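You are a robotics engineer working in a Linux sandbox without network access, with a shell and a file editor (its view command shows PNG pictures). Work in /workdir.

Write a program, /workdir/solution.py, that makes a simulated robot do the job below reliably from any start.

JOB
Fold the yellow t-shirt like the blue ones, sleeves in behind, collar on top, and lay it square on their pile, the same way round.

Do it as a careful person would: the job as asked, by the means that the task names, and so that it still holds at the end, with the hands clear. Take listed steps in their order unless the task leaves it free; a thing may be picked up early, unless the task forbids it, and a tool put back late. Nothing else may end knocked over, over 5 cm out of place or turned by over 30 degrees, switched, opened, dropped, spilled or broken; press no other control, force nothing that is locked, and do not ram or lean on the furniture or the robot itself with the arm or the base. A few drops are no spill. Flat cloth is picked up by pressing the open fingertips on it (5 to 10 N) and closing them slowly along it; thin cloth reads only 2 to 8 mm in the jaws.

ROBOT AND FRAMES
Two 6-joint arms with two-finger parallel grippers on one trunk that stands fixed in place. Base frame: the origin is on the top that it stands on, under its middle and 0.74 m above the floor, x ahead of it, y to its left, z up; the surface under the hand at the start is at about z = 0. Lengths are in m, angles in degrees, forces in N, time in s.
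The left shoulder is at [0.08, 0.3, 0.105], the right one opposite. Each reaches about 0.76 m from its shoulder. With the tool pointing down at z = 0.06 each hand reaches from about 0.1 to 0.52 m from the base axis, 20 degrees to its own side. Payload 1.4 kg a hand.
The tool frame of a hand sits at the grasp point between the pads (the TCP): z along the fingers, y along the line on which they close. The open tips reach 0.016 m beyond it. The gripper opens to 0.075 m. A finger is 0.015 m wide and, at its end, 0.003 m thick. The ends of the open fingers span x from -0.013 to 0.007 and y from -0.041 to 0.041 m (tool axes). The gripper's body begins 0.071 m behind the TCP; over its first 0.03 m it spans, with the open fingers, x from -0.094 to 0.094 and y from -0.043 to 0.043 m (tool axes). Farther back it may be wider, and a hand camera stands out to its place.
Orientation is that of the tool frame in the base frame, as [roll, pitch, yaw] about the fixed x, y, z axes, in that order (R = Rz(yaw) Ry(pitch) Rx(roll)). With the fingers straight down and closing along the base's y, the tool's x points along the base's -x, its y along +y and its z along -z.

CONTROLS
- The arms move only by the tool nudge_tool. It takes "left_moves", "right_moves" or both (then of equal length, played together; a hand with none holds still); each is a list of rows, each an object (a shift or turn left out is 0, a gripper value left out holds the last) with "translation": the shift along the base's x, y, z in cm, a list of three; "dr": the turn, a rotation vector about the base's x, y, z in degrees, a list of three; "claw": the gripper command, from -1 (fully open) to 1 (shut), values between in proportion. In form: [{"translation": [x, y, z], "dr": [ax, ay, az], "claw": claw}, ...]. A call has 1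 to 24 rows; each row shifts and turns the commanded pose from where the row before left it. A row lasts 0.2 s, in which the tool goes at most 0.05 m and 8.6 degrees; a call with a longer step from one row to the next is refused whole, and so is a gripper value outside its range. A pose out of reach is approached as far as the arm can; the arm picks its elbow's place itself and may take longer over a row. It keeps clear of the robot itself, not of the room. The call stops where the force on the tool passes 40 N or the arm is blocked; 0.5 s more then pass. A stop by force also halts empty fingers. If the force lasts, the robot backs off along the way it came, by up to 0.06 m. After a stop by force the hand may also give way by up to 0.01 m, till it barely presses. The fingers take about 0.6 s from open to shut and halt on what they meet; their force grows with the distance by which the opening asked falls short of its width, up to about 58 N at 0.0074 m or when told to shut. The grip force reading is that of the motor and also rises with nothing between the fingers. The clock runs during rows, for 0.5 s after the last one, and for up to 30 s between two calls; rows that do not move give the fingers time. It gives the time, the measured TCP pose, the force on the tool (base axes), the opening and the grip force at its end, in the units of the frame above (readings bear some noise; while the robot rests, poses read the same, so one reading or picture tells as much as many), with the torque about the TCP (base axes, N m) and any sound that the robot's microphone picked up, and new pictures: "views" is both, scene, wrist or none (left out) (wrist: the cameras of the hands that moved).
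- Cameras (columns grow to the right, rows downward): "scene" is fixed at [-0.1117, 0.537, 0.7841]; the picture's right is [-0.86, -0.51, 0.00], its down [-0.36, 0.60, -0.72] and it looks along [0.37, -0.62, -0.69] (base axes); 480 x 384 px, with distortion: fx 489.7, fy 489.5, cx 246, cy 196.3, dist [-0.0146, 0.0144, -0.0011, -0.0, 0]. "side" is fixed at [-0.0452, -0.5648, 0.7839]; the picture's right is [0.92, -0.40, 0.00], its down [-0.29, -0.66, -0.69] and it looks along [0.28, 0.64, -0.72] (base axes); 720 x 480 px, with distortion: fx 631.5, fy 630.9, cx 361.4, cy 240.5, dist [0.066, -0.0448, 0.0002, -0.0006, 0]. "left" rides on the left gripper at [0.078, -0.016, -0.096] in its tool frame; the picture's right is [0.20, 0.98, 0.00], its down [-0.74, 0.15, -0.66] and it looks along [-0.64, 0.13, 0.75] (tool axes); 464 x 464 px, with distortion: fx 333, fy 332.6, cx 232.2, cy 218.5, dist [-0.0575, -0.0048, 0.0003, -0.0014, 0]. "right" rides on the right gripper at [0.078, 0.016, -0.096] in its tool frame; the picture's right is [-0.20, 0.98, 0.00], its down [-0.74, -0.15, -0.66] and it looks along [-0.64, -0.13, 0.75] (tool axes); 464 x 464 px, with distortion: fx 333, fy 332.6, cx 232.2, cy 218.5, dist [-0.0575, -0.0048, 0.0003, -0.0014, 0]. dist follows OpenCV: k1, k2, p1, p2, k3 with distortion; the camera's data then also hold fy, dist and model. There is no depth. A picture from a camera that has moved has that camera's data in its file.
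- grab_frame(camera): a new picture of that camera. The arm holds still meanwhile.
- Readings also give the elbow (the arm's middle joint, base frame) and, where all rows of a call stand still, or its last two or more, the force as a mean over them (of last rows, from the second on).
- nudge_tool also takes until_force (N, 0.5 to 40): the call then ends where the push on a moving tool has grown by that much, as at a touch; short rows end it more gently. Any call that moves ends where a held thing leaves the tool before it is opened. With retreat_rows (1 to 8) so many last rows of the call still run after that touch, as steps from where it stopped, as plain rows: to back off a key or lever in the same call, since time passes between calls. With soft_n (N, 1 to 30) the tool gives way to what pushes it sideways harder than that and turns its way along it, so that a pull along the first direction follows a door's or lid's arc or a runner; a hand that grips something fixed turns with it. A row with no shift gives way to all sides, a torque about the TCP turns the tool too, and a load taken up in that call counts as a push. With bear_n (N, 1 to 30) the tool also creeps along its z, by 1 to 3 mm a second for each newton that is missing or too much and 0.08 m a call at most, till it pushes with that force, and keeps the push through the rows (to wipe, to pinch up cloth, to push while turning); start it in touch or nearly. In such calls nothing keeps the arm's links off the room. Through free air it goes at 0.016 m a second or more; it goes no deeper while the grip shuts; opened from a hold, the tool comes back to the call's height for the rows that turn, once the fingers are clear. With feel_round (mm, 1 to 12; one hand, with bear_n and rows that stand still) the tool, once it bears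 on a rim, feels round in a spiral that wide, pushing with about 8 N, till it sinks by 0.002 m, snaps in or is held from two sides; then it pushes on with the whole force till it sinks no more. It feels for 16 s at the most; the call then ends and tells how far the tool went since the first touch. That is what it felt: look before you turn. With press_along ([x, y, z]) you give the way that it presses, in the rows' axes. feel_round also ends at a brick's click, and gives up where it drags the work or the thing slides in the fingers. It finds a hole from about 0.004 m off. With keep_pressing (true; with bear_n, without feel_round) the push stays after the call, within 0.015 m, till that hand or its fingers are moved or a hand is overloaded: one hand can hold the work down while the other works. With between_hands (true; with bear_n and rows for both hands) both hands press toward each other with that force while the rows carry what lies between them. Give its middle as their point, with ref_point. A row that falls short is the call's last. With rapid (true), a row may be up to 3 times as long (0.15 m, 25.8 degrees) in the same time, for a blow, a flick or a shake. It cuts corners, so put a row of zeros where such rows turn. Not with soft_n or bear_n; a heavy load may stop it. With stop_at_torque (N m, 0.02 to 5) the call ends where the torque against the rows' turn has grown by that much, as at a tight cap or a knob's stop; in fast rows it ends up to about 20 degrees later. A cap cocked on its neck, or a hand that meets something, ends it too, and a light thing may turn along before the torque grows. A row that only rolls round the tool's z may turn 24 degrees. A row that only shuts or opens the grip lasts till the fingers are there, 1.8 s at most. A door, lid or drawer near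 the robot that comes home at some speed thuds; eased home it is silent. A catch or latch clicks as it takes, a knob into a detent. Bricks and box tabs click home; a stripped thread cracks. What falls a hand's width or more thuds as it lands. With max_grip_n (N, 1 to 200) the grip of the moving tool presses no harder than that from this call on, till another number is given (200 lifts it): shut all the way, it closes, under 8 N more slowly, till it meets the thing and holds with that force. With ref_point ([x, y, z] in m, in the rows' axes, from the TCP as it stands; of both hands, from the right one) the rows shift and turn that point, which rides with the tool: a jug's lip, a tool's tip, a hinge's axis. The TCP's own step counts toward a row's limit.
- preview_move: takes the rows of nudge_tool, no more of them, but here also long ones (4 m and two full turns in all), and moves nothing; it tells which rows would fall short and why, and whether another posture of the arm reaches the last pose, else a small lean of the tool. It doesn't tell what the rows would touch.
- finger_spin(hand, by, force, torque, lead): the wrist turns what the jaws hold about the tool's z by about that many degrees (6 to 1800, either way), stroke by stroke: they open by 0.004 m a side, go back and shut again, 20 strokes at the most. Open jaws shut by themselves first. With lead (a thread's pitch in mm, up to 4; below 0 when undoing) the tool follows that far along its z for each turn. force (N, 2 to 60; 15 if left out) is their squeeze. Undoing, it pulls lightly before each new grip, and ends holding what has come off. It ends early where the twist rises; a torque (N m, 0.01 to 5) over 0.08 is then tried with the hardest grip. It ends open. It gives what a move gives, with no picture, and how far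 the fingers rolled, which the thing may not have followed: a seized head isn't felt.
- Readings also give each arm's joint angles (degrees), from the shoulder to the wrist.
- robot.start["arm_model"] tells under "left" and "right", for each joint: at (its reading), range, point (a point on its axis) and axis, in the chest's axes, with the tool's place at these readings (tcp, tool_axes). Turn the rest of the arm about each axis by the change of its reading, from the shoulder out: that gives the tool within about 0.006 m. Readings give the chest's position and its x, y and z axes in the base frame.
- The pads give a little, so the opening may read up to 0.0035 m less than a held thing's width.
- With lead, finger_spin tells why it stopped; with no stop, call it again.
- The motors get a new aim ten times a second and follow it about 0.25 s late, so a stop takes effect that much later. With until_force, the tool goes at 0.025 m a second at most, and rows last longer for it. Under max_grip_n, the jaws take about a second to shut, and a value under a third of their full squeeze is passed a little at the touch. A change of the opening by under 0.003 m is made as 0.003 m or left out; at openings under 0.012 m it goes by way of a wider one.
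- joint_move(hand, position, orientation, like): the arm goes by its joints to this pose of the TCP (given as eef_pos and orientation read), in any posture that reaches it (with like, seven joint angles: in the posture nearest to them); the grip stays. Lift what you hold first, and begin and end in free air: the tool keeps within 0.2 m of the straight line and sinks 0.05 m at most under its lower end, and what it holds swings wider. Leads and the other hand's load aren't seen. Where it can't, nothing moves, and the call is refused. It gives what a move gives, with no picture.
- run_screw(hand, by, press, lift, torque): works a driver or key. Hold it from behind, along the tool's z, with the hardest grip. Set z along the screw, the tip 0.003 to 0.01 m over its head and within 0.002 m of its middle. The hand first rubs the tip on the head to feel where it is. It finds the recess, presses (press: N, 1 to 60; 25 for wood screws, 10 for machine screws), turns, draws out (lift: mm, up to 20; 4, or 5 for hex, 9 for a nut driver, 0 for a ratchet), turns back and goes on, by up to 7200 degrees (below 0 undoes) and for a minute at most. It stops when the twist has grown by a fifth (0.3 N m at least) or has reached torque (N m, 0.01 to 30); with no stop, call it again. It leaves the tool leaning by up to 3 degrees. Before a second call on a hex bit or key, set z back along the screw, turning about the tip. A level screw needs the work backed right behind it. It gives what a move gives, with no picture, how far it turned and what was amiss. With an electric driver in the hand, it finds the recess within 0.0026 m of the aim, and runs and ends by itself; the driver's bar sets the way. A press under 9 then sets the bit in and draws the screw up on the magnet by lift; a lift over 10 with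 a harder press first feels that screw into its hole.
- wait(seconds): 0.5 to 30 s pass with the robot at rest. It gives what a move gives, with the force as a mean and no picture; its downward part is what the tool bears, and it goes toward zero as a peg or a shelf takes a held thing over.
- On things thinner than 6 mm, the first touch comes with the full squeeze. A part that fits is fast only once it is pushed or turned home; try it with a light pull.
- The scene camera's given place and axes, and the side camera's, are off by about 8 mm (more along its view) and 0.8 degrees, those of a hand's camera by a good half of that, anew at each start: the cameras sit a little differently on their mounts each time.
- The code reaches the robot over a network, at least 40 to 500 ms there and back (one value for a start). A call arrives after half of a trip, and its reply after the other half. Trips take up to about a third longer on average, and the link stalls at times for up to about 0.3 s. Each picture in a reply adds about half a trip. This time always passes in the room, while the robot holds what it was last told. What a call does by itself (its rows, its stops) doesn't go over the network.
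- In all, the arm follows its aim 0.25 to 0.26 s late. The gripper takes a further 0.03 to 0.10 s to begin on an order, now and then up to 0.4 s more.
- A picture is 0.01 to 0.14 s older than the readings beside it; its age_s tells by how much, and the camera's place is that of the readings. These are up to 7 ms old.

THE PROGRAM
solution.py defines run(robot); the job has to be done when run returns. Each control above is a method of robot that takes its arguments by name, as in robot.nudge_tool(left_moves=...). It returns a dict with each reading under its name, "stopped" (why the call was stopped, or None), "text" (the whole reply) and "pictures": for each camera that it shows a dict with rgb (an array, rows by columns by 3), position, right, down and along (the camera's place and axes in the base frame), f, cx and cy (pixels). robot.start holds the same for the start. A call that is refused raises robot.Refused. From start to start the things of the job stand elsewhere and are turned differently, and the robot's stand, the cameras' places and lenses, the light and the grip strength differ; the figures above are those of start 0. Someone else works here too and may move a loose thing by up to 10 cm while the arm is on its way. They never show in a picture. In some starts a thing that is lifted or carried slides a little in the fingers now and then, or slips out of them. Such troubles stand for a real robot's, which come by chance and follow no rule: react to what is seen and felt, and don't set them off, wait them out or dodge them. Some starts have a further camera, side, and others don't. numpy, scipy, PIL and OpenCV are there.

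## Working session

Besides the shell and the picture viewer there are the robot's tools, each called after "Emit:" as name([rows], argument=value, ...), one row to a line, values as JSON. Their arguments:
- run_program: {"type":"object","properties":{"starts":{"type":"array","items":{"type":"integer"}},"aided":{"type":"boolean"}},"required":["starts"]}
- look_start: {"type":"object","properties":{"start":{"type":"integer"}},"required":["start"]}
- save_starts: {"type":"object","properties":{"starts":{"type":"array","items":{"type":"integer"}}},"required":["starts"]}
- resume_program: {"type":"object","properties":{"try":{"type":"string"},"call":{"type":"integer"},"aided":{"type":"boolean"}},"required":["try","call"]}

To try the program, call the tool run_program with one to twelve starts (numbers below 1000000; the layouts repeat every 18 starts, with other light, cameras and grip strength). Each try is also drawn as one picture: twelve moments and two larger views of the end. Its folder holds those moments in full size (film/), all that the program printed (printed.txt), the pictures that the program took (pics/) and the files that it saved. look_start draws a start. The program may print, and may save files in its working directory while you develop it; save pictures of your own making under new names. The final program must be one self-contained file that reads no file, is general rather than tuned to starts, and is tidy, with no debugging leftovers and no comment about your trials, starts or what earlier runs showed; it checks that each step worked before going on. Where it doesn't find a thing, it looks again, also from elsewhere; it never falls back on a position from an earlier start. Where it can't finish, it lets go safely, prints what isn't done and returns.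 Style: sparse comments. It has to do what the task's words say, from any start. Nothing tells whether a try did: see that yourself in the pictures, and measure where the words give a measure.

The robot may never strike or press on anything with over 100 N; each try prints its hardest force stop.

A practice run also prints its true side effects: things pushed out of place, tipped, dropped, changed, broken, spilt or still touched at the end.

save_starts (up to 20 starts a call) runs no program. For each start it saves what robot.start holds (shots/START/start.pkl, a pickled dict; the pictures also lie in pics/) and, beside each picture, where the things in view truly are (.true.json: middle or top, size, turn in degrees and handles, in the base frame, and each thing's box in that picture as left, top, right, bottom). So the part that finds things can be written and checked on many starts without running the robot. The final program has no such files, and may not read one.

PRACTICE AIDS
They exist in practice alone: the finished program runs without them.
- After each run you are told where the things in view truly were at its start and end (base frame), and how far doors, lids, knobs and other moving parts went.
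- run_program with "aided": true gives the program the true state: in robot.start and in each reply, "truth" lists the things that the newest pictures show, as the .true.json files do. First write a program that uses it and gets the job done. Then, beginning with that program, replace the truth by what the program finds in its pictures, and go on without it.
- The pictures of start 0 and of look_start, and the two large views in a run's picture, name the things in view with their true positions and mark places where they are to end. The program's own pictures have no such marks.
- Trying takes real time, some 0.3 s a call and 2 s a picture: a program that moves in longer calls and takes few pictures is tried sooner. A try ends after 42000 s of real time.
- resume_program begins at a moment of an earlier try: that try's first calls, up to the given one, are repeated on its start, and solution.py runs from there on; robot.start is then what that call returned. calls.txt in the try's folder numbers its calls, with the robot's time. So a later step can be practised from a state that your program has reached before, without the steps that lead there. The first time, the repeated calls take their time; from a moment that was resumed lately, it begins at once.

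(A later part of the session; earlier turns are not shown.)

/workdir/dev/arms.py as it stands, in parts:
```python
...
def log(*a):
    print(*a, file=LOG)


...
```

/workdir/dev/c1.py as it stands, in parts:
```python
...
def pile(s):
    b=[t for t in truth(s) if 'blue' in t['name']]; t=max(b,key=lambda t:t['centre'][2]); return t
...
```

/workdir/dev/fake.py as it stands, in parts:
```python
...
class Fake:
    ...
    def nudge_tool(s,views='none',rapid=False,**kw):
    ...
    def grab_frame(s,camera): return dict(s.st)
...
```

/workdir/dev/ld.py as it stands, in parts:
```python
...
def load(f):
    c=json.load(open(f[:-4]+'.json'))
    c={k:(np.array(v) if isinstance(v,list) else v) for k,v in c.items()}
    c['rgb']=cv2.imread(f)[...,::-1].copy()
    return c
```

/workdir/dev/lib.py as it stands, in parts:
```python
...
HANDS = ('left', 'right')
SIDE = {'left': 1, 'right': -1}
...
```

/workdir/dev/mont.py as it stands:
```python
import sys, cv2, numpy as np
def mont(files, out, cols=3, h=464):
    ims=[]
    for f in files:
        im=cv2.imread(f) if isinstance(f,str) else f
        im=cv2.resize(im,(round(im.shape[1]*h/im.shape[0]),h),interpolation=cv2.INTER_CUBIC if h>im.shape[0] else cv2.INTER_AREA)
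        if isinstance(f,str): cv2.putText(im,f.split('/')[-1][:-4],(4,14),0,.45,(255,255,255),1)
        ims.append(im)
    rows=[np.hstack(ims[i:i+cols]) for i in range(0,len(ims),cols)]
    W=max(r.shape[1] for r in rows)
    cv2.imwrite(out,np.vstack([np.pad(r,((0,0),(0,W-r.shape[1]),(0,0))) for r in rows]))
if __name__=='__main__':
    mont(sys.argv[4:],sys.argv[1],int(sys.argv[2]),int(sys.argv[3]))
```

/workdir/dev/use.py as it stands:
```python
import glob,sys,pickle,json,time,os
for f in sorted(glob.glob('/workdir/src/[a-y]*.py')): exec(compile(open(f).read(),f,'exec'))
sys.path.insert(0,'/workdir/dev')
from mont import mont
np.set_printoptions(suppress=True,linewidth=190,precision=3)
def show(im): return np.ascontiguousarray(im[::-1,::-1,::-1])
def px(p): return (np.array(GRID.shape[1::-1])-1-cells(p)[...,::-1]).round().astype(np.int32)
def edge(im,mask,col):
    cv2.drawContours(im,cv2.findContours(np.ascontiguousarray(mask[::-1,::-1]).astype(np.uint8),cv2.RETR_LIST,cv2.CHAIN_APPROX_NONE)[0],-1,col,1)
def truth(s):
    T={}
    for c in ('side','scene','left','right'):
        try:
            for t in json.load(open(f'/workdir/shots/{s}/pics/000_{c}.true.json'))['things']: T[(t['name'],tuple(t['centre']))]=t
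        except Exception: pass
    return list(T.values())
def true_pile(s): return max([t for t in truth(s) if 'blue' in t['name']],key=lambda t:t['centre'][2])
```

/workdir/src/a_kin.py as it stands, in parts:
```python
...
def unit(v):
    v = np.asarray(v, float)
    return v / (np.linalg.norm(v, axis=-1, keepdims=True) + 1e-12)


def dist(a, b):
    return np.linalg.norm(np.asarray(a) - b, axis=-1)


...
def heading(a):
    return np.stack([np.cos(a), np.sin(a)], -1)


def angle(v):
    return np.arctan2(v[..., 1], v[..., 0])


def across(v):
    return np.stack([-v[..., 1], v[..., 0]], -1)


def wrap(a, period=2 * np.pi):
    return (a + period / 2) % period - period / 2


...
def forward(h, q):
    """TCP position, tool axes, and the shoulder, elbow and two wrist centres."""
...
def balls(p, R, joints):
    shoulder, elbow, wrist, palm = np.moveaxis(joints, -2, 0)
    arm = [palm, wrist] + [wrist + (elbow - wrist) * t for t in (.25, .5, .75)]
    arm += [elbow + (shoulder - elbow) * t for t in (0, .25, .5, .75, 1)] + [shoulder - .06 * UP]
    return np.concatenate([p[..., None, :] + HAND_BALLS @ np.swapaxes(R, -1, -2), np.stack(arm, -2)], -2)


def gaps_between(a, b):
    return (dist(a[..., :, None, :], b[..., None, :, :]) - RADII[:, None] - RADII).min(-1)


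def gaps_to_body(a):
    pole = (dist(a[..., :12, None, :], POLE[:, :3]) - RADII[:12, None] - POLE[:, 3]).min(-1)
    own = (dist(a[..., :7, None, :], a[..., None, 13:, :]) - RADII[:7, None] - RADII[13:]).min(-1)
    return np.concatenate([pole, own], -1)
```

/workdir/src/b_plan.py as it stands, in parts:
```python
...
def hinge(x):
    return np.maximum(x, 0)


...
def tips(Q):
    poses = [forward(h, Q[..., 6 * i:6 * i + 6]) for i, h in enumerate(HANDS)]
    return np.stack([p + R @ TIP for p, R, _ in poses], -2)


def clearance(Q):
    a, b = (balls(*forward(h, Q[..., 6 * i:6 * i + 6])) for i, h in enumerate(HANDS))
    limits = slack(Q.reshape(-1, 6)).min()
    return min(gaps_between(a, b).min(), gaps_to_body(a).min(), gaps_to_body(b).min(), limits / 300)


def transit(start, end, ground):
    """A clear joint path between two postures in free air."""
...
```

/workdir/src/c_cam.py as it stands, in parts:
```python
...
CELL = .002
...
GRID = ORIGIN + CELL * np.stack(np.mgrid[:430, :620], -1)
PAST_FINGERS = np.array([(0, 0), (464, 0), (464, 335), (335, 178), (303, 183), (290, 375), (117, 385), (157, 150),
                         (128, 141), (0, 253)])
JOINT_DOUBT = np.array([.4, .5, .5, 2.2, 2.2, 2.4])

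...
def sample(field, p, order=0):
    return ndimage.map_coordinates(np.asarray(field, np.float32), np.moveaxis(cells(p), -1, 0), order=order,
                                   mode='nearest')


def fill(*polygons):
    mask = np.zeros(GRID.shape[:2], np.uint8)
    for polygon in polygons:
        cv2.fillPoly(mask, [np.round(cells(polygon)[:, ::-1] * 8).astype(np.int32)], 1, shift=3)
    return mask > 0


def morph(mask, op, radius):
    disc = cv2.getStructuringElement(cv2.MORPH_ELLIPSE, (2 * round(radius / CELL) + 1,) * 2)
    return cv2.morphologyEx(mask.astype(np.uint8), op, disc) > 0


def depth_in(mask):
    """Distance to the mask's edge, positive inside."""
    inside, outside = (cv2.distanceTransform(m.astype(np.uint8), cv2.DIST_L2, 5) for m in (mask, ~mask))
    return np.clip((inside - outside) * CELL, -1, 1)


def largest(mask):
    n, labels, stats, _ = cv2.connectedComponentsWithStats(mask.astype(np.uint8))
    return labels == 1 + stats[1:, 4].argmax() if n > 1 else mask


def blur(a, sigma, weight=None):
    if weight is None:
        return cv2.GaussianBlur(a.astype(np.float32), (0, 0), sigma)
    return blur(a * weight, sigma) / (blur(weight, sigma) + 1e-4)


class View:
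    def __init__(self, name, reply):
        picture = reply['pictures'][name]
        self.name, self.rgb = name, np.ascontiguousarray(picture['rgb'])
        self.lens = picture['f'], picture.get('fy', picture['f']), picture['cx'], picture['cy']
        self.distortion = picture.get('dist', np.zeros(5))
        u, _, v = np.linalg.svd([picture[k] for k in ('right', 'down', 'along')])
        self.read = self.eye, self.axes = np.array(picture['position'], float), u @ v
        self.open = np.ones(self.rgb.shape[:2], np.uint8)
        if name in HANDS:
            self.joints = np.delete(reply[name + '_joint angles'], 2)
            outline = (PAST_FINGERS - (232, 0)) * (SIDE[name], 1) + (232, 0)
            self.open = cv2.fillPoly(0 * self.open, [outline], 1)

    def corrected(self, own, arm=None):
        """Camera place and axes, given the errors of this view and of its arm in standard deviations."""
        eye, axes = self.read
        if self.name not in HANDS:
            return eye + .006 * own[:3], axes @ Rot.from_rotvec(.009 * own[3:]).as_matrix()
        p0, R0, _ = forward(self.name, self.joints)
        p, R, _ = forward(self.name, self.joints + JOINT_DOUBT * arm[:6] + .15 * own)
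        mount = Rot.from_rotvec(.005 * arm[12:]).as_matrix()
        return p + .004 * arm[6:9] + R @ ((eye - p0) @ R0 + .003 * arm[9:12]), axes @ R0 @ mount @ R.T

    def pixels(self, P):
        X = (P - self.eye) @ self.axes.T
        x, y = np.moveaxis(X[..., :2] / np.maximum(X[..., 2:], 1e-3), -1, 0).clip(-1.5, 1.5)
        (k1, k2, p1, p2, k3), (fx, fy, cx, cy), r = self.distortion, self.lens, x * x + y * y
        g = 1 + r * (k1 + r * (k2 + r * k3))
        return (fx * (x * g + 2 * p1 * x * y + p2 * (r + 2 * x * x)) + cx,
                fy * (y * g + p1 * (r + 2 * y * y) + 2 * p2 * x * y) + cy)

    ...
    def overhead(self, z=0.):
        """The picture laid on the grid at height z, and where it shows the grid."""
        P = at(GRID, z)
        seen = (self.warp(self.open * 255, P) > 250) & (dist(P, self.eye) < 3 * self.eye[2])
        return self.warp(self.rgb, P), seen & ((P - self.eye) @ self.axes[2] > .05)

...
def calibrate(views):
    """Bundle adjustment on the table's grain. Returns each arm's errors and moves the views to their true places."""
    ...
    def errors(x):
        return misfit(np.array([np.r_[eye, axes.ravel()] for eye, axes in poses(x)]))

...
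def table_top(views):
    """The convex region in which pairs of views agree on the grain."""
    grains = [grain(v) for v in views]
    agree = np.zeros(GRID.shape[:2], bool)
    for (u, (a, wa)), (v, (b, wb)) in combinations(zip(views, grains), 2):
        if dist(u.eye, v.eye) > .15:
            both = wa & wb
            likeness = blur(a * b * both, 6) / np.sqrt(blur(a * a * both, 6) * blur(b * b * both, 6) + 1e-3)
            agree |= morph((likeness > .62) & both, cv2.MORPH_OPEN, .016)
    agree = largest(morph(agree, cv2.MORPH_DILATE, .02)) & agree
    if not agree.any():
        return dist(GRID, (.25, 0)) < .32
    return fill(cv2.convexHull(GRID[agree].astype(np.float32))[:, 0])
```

View /workdir/v/a.png

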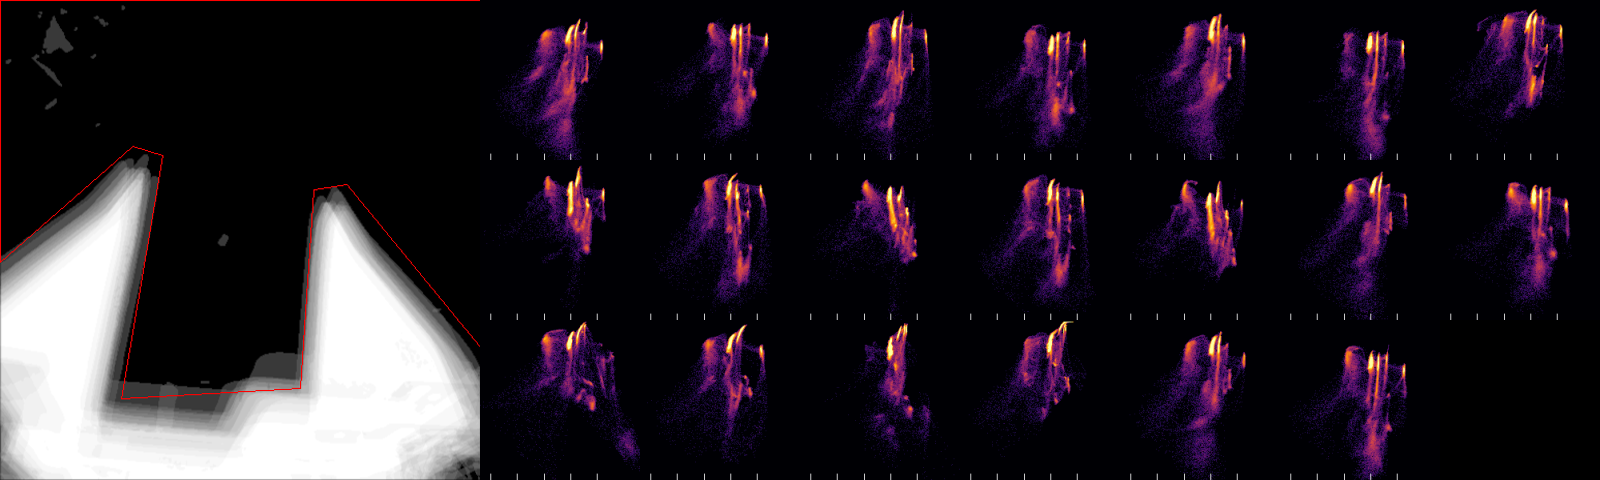

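```bash
cd /workdir; python3 - <<'E'
s=open('src/c_cam.py').read()
a=s.index('PAST_FINGERS = '); b=s.index('JOINT_DOUBT')
s=s[:a]+'''PAST_FINGERS = np.array([(0, 0), (464, 0), (464, 322), (337, 172), (299, 176), (286, 336), (235, 336), (215, 364),
                         (130, 360), (165, 148), (127, 135), (0, 243)])
'''+s[b:]
s=s.replace('''            self.open = cv2.fillPoly(0 * self.open, [outline], 1)
''','''            self.open = cv2.fillPoly(0 * self.open, [outline], 1)
        for h in HANDS:
            body = balls(*forward(h, np.delete(reply[h + '_joint angles'], 2)))
            for ball, radius in list(zip(body, RADII.clip(.035, .05)))[14 * (h == name):]:
                depth = (ball - self.eye) @ self.axes[2]
                if depth > .03:
                    centre = tuple(int(c) for c in self.pixels(ball))
                    cv2.circle(self.open, centre, int(self.lens[0] * radius / depth), 0, -1)
''')
s=s.replace("    return fill(cv2.convexHull(GRID[agree].astype(np.float32))[:, 0])","    hull = fill(cv2.convexHull(GRID[agree].astype(np.float32))[:, 0])\n    return depth_in(hull) > .022")
s+='''

def colours(view, z):
    """Yellowness and blueness against the table's colour, log brightness, and where they hold."""
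    image, seen = view.overhead(z)
    r, g, b = np.moveaxis(np.log(blur(image, .6) + 4), -1, 0)
    yellow, blue = g - b - .8 * (r - g), b - r
    wood = seen & (blue < -.3) & (g > 3.6) & (yellow < .6)
    plain = np.percentile(yellow[wood], 45) if wood.any() else .25
    return (yellow - plain) * (g > 2.9), blue * (g > 3.1), g, seen


class Pile:
    """The blue pile: middle, direction of the collar, and size across and along that."""
    HEIGHT = .04

    def __init__(self, views, table):
        maps = [colours(v, .03) for v in views]
        seen = sum(m[3] for m in maps)
        votes = sum((m[1] > .03) & m[3] for m in maps)
        self.mask = largest(morph((votes > .7 * seen) & morph(table, cv2.MORPH_DILATE, .05), cv2.MORPH_OPEN, .01))
        self.whole = self.mask.sum() * CELL ** 2 > .022 and seen[morph(self.mask, cv2.MORPH_DILATE, .012)].min() > 0
        if not self.mask.any():
            return
        points = GRID[self.mask]
        turns = heading(np.radians(np.arange(0, 90, .5)))
        spans = [np.percentile(points @ t.T, (1.5, 98.5), axis=0) for t in (turns, across(turns))]
        best = (np.diff(spans[0], axis=0) * np.diff(spans[1], axis=0)).argmin()
        axes = np.array([turns[best], across(turns[best])])
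        self.middle = np.array([s[:, best].mean() for s in spans]) @ axes
        tops = [colours(v, self.HEIGHT) for v in views]
        seams = sum(abs(blur(m[2], .8) - blur(m[2], 2.5)) * m[3] for m in tops) / (sum(m[3] for m in tops) + .01)
        inner = depth_in(self.mask) > .014

        def collar(d):
            patch = inner & (dist(GRID, self.middle + .075 * d) < .05)
            return seams[patch].mean() if patch.any() else 0

        self.way = max(np.vstack([axes, -axes]), key=collar)
        self.size = np.array([np.ptp(np.percentile(points @ d, (1.5, 98.5))) / .95
                              for d in (across(self.way), self.way)])
'''
open('src/c_cam.py','w').write(s)
E
cat > /tmp/t.py <<'E'
exec(open('/workdir/dev/use.py').read())
ims=[]
for s in [0,1,2,3,6,9,10,13,14,16]:
    rec=pickle.load(open(f'/workdir/runs/007_start{s}/rec.pkl','rb')); st=pickle.load(open(f'/workdir/shots/{s}/start.pkl','rb'))
    V=[View(n,st) for n in st['pictures']]+[View(r[0],{'pictures':{r[0]:r[1]},**{h+'_joint angles':np.insert(r[2][h][1],2,0) for h in HANDS}}) for r in [rec[i] for i in (0,1,4,5,6,7,10,11)]]
    cal=calibrate(V); T=table_top(V); P=Pile(V[4:8],T); t=true_pile(s)
    print(s,P.whole,(P.middle-t['centre'][:2])*1000,np.degrees(wrap(angle(P.way)-np.radians(t['yaw']+90))).round(1),P.size)
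    o=[colours(v,0.01) for v in V[4:6]]; y=np.min([np.where(m[3],m[0],9) for m in o],0); y[y>8]=0
    im=cv2.applyColorMap(np.clip(y[::-1,::-1]*255+60,0,255).astype(np.uint8),cv2.COLORMAP_TURBO); edge(im,T,(0,0,255)); edge(im,P.mask,(255,255,255)); ims.append(im)
mont(ims,'/workdir/v/a.png',5,240)
E
python3 /tmp/t.py
```

```text
0 False [0.103 3.89 ] -2.0 [0.165 0.183]
1 True [-2.  5.] 0.0 [0.164 0.183]
2 True [-2.25  0.89] -1.0 [0.163 0.181]
3 True [15.058  5.015] -1.0 [0.162 0.182]
6 True [ 5.107 -9.694] -2.5 [0.165 0.184]
9 True [2.796 3.597] -2.5 [0.161 0.178]
10 True [-10.651   5.925] -1.0 [0.165 0.187]
13 False [-8. -4.] -2.0 [0.162 0.183]
14 False [ 18.839 -43.289] -1.5 [0.081 0.145]
16 True [-5.853  3.444] -0.5 [0.165 0.181]
```

View /workdir/v/a.png

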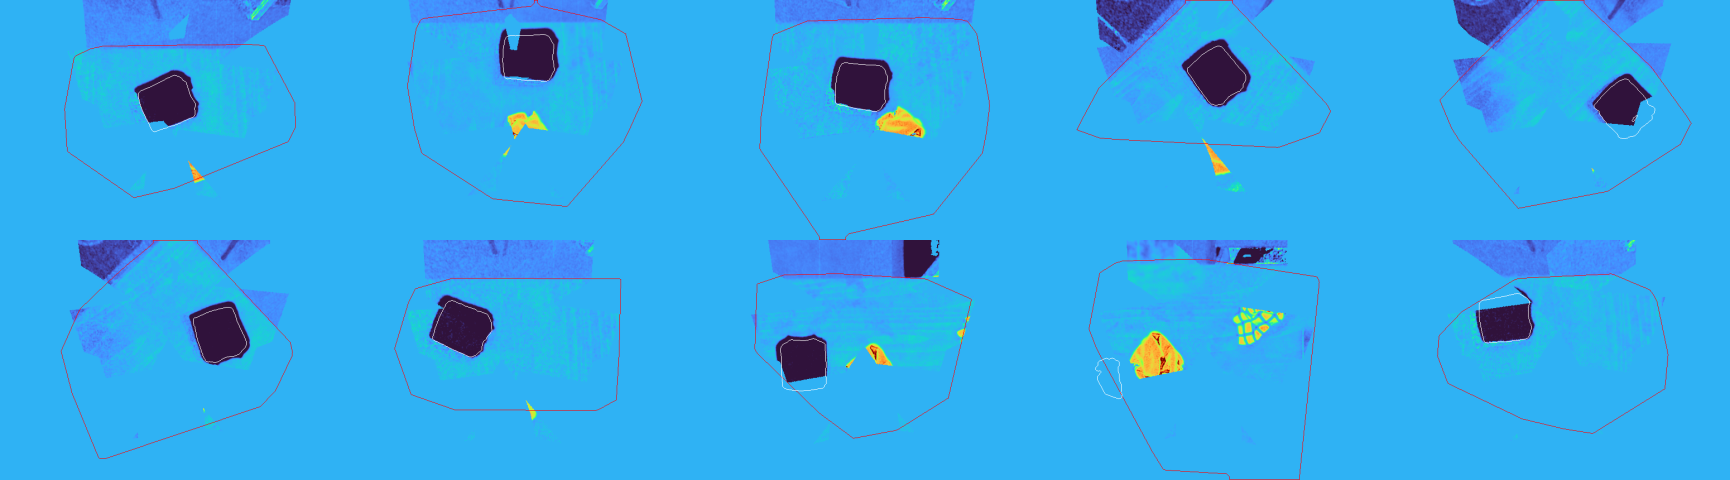

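```bash
cd /workdir; python3 - <<'E'
s=open('src/c_cam.py').read()
a=s.index("        for h in HANDS:\n            body"); b=s.index("    def corrected")
s=s[:a]+'''        rows, columns = np.indices(self.open.shape)[:, ::4, ::4]
        sight = unit(at(np.stack([columns, rows], -1) - self.lens[2:], self.lens[0])) @ self.axes
        for h in HANDS:
            first = 14 * (h == name)
            body = balls(*forward(h, np.delete(reply[h + '_joint angles'], 2)))[first:] - self.eye
            hidden = (hinge(sight @ body.T) ** 2 > dot(body, body) - RADII[first:].clip(.035, .05) ** 2).any(-1)
            self.open &= cv2.resize(1 - hidden.astype(np.uint8), self.open.shape[::-1])

'''+s[b:]
s=s.replace('''    if not agree.any():
        return dist(GRID, (.25, 0)) < .32
    hull = fill(cv2.convexHull(GRID[agree].astype(np.float32))[:, 0])
''','''    points = np.vstack([GRID[agree], [(-.05, .36), (-.05, -.36), (.12, .36), (.12, -.36), (.45, 0)]])
    hull = fill(cv2.convexHull(points.astype(np.float32))[:, 0])
''')
a=s.index("    yellow, blue = g - b"); b=s.index("class Pile")
s=s[:a]+'''    wood = seen & (r - b > .4) & (g > 3.6) & (g - b - .8 * (r - g) < .6) & (dist(GRID, (.28, 0)) < .38)
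    red, warm = (np.median((r - g)[wood]), np.median((g - b)[wood])) if wood.any() else (.3, .45)
    yellow = g - b - warm - .8 * (r - g - red) - 2.5 * hinge(red - .2 - (r - g))
    return yellow * (g > 2.9), (b - r) * (g > 3.1), g, seen


'''+s[b:]
open('src/c_cam.py','w').write(s)
E
cat > src/d_rig.py <<'E'


# The robot. Postures are kept as true joint angles; the calibrated errors are taken off when commanding.

OPEN, SHUT = -1., 1.


class Rig:
    def __init__(self, robot):
        self.robot, self.reply = robot, robot.start
        self.errors = {h: np.zeros(15) for h in HANDS}
        self.claws = np.full(2, OPEN)
        self.pile = None
        self.sync()
        self.lookouts = [self.overhead_postures(h) for h in HANDS]

    def offsets(self):
        return np.concatenate([JOINT_DOUBT * self.errors[h][:6] for h in HANDS])

    def readings(self):
        return np.concatenate([np.delete(self.reply[h + '_joint angles'], 2) for h in HANDS])

    def sync(self):
        self.commanded = self.readings()

    def posture(self):
        return self.commanded + self.offsets()

    def shift(self, h):
        return .004 * self.errors[h][6:9]

    def fingertips(self):
        return {h: p + self.shift(h) for h, p in zip(HANDS, tips(self.readings() + self.offsets()))}

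    def ground(self, p, spread=0.):
        """Height of what lies within `spread` of the places p, with a soft edge."""
        if self.pile is None:
            return 0 * p[..., 0]
        d = p - self.pile.middle
        outside = np.maximum(abs(d @ across(self.pile.way)) - .088, abs(d @ self.pile.way) - .098)
        return Pile.HEIGHT * np.clip((spread - outside) / (.003 + .7 * spread), 0, 1)

    def solve(self, keys):
        keys = {h: [np.r_[k[:3] - self.shift(h), k[3:]] for k in ks] for h, ks in keys.items()}
        return solve(keys, self.ground)

    def play(self, steps, views='none'):
        """Runs steps of (posture, claws, metres a row, least rows). False if the robot stopped on the way."""
        rows, q, claws = [], self.commanded, self.claws
        for goal, grip, pace, count in steps:
            goal, grip = goal - self.offsets(), claws if grip is None else np.asarray(grip, float)
            while True:
                t = np.linspace(0, 1, count + 1)[:, None]
                Q, C = q + (goal - q) * t, claws + (grip - claws) * t
                poses = [forward(h, Q[:, 6 * i:6 * i + 6]) for i, h in enumerate(HANDS)]
                shifts = np.array([np.diff(p, axis=0) for p, _, _ in poses])
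                turns = np.array([Rot.from_matrix(R[1:] @ R[:-1].transpose(0, 2, 1)).as_rotvec(degrees=True)
                                  for _, R, _ in poses])
                if dist(shifts, 0).max() <= pace and dist(turns, 0).max() <= 8.5:
                    break
                count += 1
            rows += [(Q[n + 1], C[n + 1], shifts[:, n], turns[:, n]) for n in range(count)]
            q, claws = goal, grip
        for first in range(0, len(rows), 24):
            part = rows[first:first + 24]
            moves = {h + '_moves': [dict(translation=(100 * r[2][i]).tolist(), dr=r[3][i].tolist(),
                                         claw=float(np.clip(r[1][i], -1, 1))) for r in part]
                     for i, h in enumerate(HANDS)}
            self.reply = self.robot.nudge_tool(views=views if first + 24 >= len(rows) else 'none', **moves)
            self.commanded, self.claws = part[-1][:2]
            if self.reply['stopped'] or 'out of reach' in self.reply['text']:
                self.sync()
                return False
        return True

    def route(self, goal, claws=None):
        return [(q, claws, .049, 1) for q in transit(self.posture(), goal, self.ground)]

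    def view(self, name):
        if name not in self.reply['pictures']:
            self.reply = self.robot.grab_frame(camera=name)
        view = View(name, self.reply)
        view.eye, view.axes = view.corrected(np.zeros(6), self.errors.get(name))
        return view

    def overhead_postures(self, h):
        """Postures in which the hand's camera looks down from high up, with that camera's place and axes."""
        Q = np.array([(a, b, c, 80, d, e) for a, (b, c), d, e in product(
            range(-50, 61, 10), ((-38, 86), (-26, 82), (-12, 76), (3, 66)), range(42, 139, 8), (-108, -75, 75, 108))])
        view = View(h, self.robot.start)
        p0, R0, _ = forward(h, view.joints)
        p, R, joints = forward(h, Q)
        eyes, axes = p + R @ ((view.eye - p0) @ R0), view.axes @ R0 @ R.transpose(0, 2, 1)
        body = balls(p, R, joints)
        good = (eyes[:, 2] > .44) & (axes[:, 2, 2] < -.8) & (gaps_to_body(body).min(-1) > .03)
        return Q[good], eyes[good], axes[good], body[good], view

    def best_lookout(self, points, counts):
        """The pair of overhead postures that adds most to what has been seen of the points."""
        ranked, now = [], self.posture().reshape(2, 6)
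        for (Q, eyes, axes, body, view), q in zip(self.lookouts, now):
            d = at(points) - eyes[:, None]
            X = d @ axes.transpose(0, 2, 1)
            uv = (X[..., :2] / X[..., 2:].clip(.05) * view.lens[0] + view.lens[2:]).astype(int).clip(0, 463)
            free = np.pad(cv2.erode(view.open, np.ones((21, 21), np.uint8))[10:-10, 10:-10], 10)
            shown = free[uv[..., 1], uv[..., 0]] * (-unit(d)[..., 2])
            effort = abs(Q - q).max(-1) / 5000
            top = np.argsort(effort - (shown / (1 + counts)).mean(-1))[:90]
            ranked.append((Q[top], shown[top], body[top], effort[top]))
        (Qa, a, body_a, effort_a), (Qb, b, body_b, effort_b) = ranked
        worth = (1 - np.exp(-1.5 * (counts + a[:, None] + b))).mean(-1) - effort_a[:, None] - effort_b
        worth -= gaps_between(body_a[:, None], body_b).min(-1) < .05
        i, j = np.unravel_index(worth.argmax(), worth.shape)
        return np.r_[Qa[i], Qb[j]]

    def look(self, region, earlier=()):
        """Two pictures from above that show as much as they can of the region."""
        points = GRID[::12, ::12][region[::12, ::12]]
        counts = sum(sample(v.overhead()[1], points) for v in earlier) + np.zeros(len(points))
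        for _ in range(3):
            if self.play(self.route(self.best_lookout(points, counts), [OPEN, OPEN]), views='wrist'):
                break
        if dist(tips(self.commanded), tips(self.readings())).max() > .015:
            self.sync()
        return [self.view(h) for h in HANDS]

    def survey(self):
        """Calibrates the arms and cameras, and finds the table and the pile."""
        views = [View(name, self.robot.start) for name in self.robot.start['pictures']]
        region = (dist(GRID, (.25, 0)) < .45) & (GRID[..., 0] > .06) & (GRID[..., 0] < .62)
        above = self.look(region)
        above += self.look(region, above)
        for y, jaws in ((.17, (1, .3)), (.2, (-.7, 1))):
            Q, _ = self.solve({h: [key((.27, y * s, .2), (jaws[0], jaws[1] * s), lean=(0, .35 * s, -1))]
                               for h, s in SIDE.items()})
            self.play(self.route(Q[0]), views='wrist')
            views += [self.view(h) for h in HANDS]
        self.errors = calibrate(views + above)
        self.table = table_top(views + above)
        return above, views
E
cat > /tmp/t.py <<'E'
exec(open('/workdir/dev/use.py').read())
class R: start=pickle.load(open('/workdir/shots/0/start.pkl','rb'))
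t=time.time(); rig=Rig(R); print(time.time()-t,[len(l[0]) for l in rig.lookouts])
for region in ((dist(GRID, (.25, 0)) < .45) & (GRID[..., 0] > .06) & (GRID[..., 0] < .62), dist(GRID,(.28,0))<.27,dist(GRID,(.3,-.2))<.27):
    pts=GRID[::12,::12][region[::12,::12]]; cnt=np.zeros(len(pts))
    for k in range(2):
        t=time.time(); q=rig.best_lookout(pts,cnt); t1=time.time(); Q=transit(rig.posture(),q,rig.ground); rig.commanded=q
        for i,h in enumerate(HANDS):
            L=rig.lookouts[i]; j=np.nonzero((L[0]==q[6*i:6*i+6]).all(1))[0][0]; v=L[4]; v.eye,v.axes=L[1][j],L[2][j]; cnt+=sample(v.overhead()[1],pts); print(v.eye,end=' ')
        print(q,'%.2f %.2f'%(t1-t,time.time()-t1),len(Q),clearance(Q).round(3),(cnt>0).mean().round(2),(cnt>1).mean().round(2))
for y, jaws in ((.17, (1, .3)), (.2, (-.7, 1))):
    t=time.time();Q,c=rig.solve({h: [key((.27, y * s, .2), (jaws[0], jaws[1] * s), lean=(0, .35 * s, -1))] for h, s in SIDE.items()}); p,Rm,_=forward('left',Q[0,:6]); print(Q,c,tips(Q)[0,0],Rm@[-.64,.13,.75],time.time()-t)
E
python3 /tmp/t.py
```

```text
0.05691790580749512 [384, 384]
[0.099 0.165 0.54 ] [ 0.098 -0.165  0.54 ] [ 10 -38  86  80  42 108  10 -38  86  80  42 108] 0.27 0.06 8 0.022 0.95 0.37
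[0.099 0.165 0.54 ] [ 0.156 -0.05   0.511] [ 10 -38  86  80  42 108  40 -12  76  80  50 108] 0.16 0.06 4 0.027 0.99 0.93
[0.057 0.133 0.506] [ 0.111 -0.087  0.5  ] [ 40 -38  86  80  66 108  40 -26  82  80  66 108] 0.12 0.06 4 0.027 0.99 0.6
[0.028 0.136 0.506] [ 0.085 -0.135  0.507] [ 50 -38  86  80  66 108  30 -38  86  80  66 108] 0.12 0.06 3 0.027 1.0 0.99
[0.228 0.105 0.525] [ 0.136 -0.079  0.474] [ 20 -12  76  80  42 108  40 -26  82  80  82 108] 0.12 0.06 4 0.027 1.0 0.41
[0.228 0.105 0.525] [ 0.136 -0.079  0.474] [ 20 -12  76  80  42 108  40 -26  82  80  82 108] 0.12 0.06 3 0.027 1.0 1.0
[[ 45.858  -8.649  93.421  82.139 103.104 -28.456  45.858  -8.649  93.421  82.139 103.104 -28.456]] 7.544709366193102 [0.27  0.17  0.199] [ 0.534 -0.573 -0.612] 0.06557512283325195
[[ 27.941 -16.349  97.825  82.131 104.187  59.913  27.941 -16.349  97.825  82.131 104.187  59.913]] 6.186635308076169 [0.27  0.2   0.199] [ 0.687  0.523 -0.493] 0.047740936279296875
```

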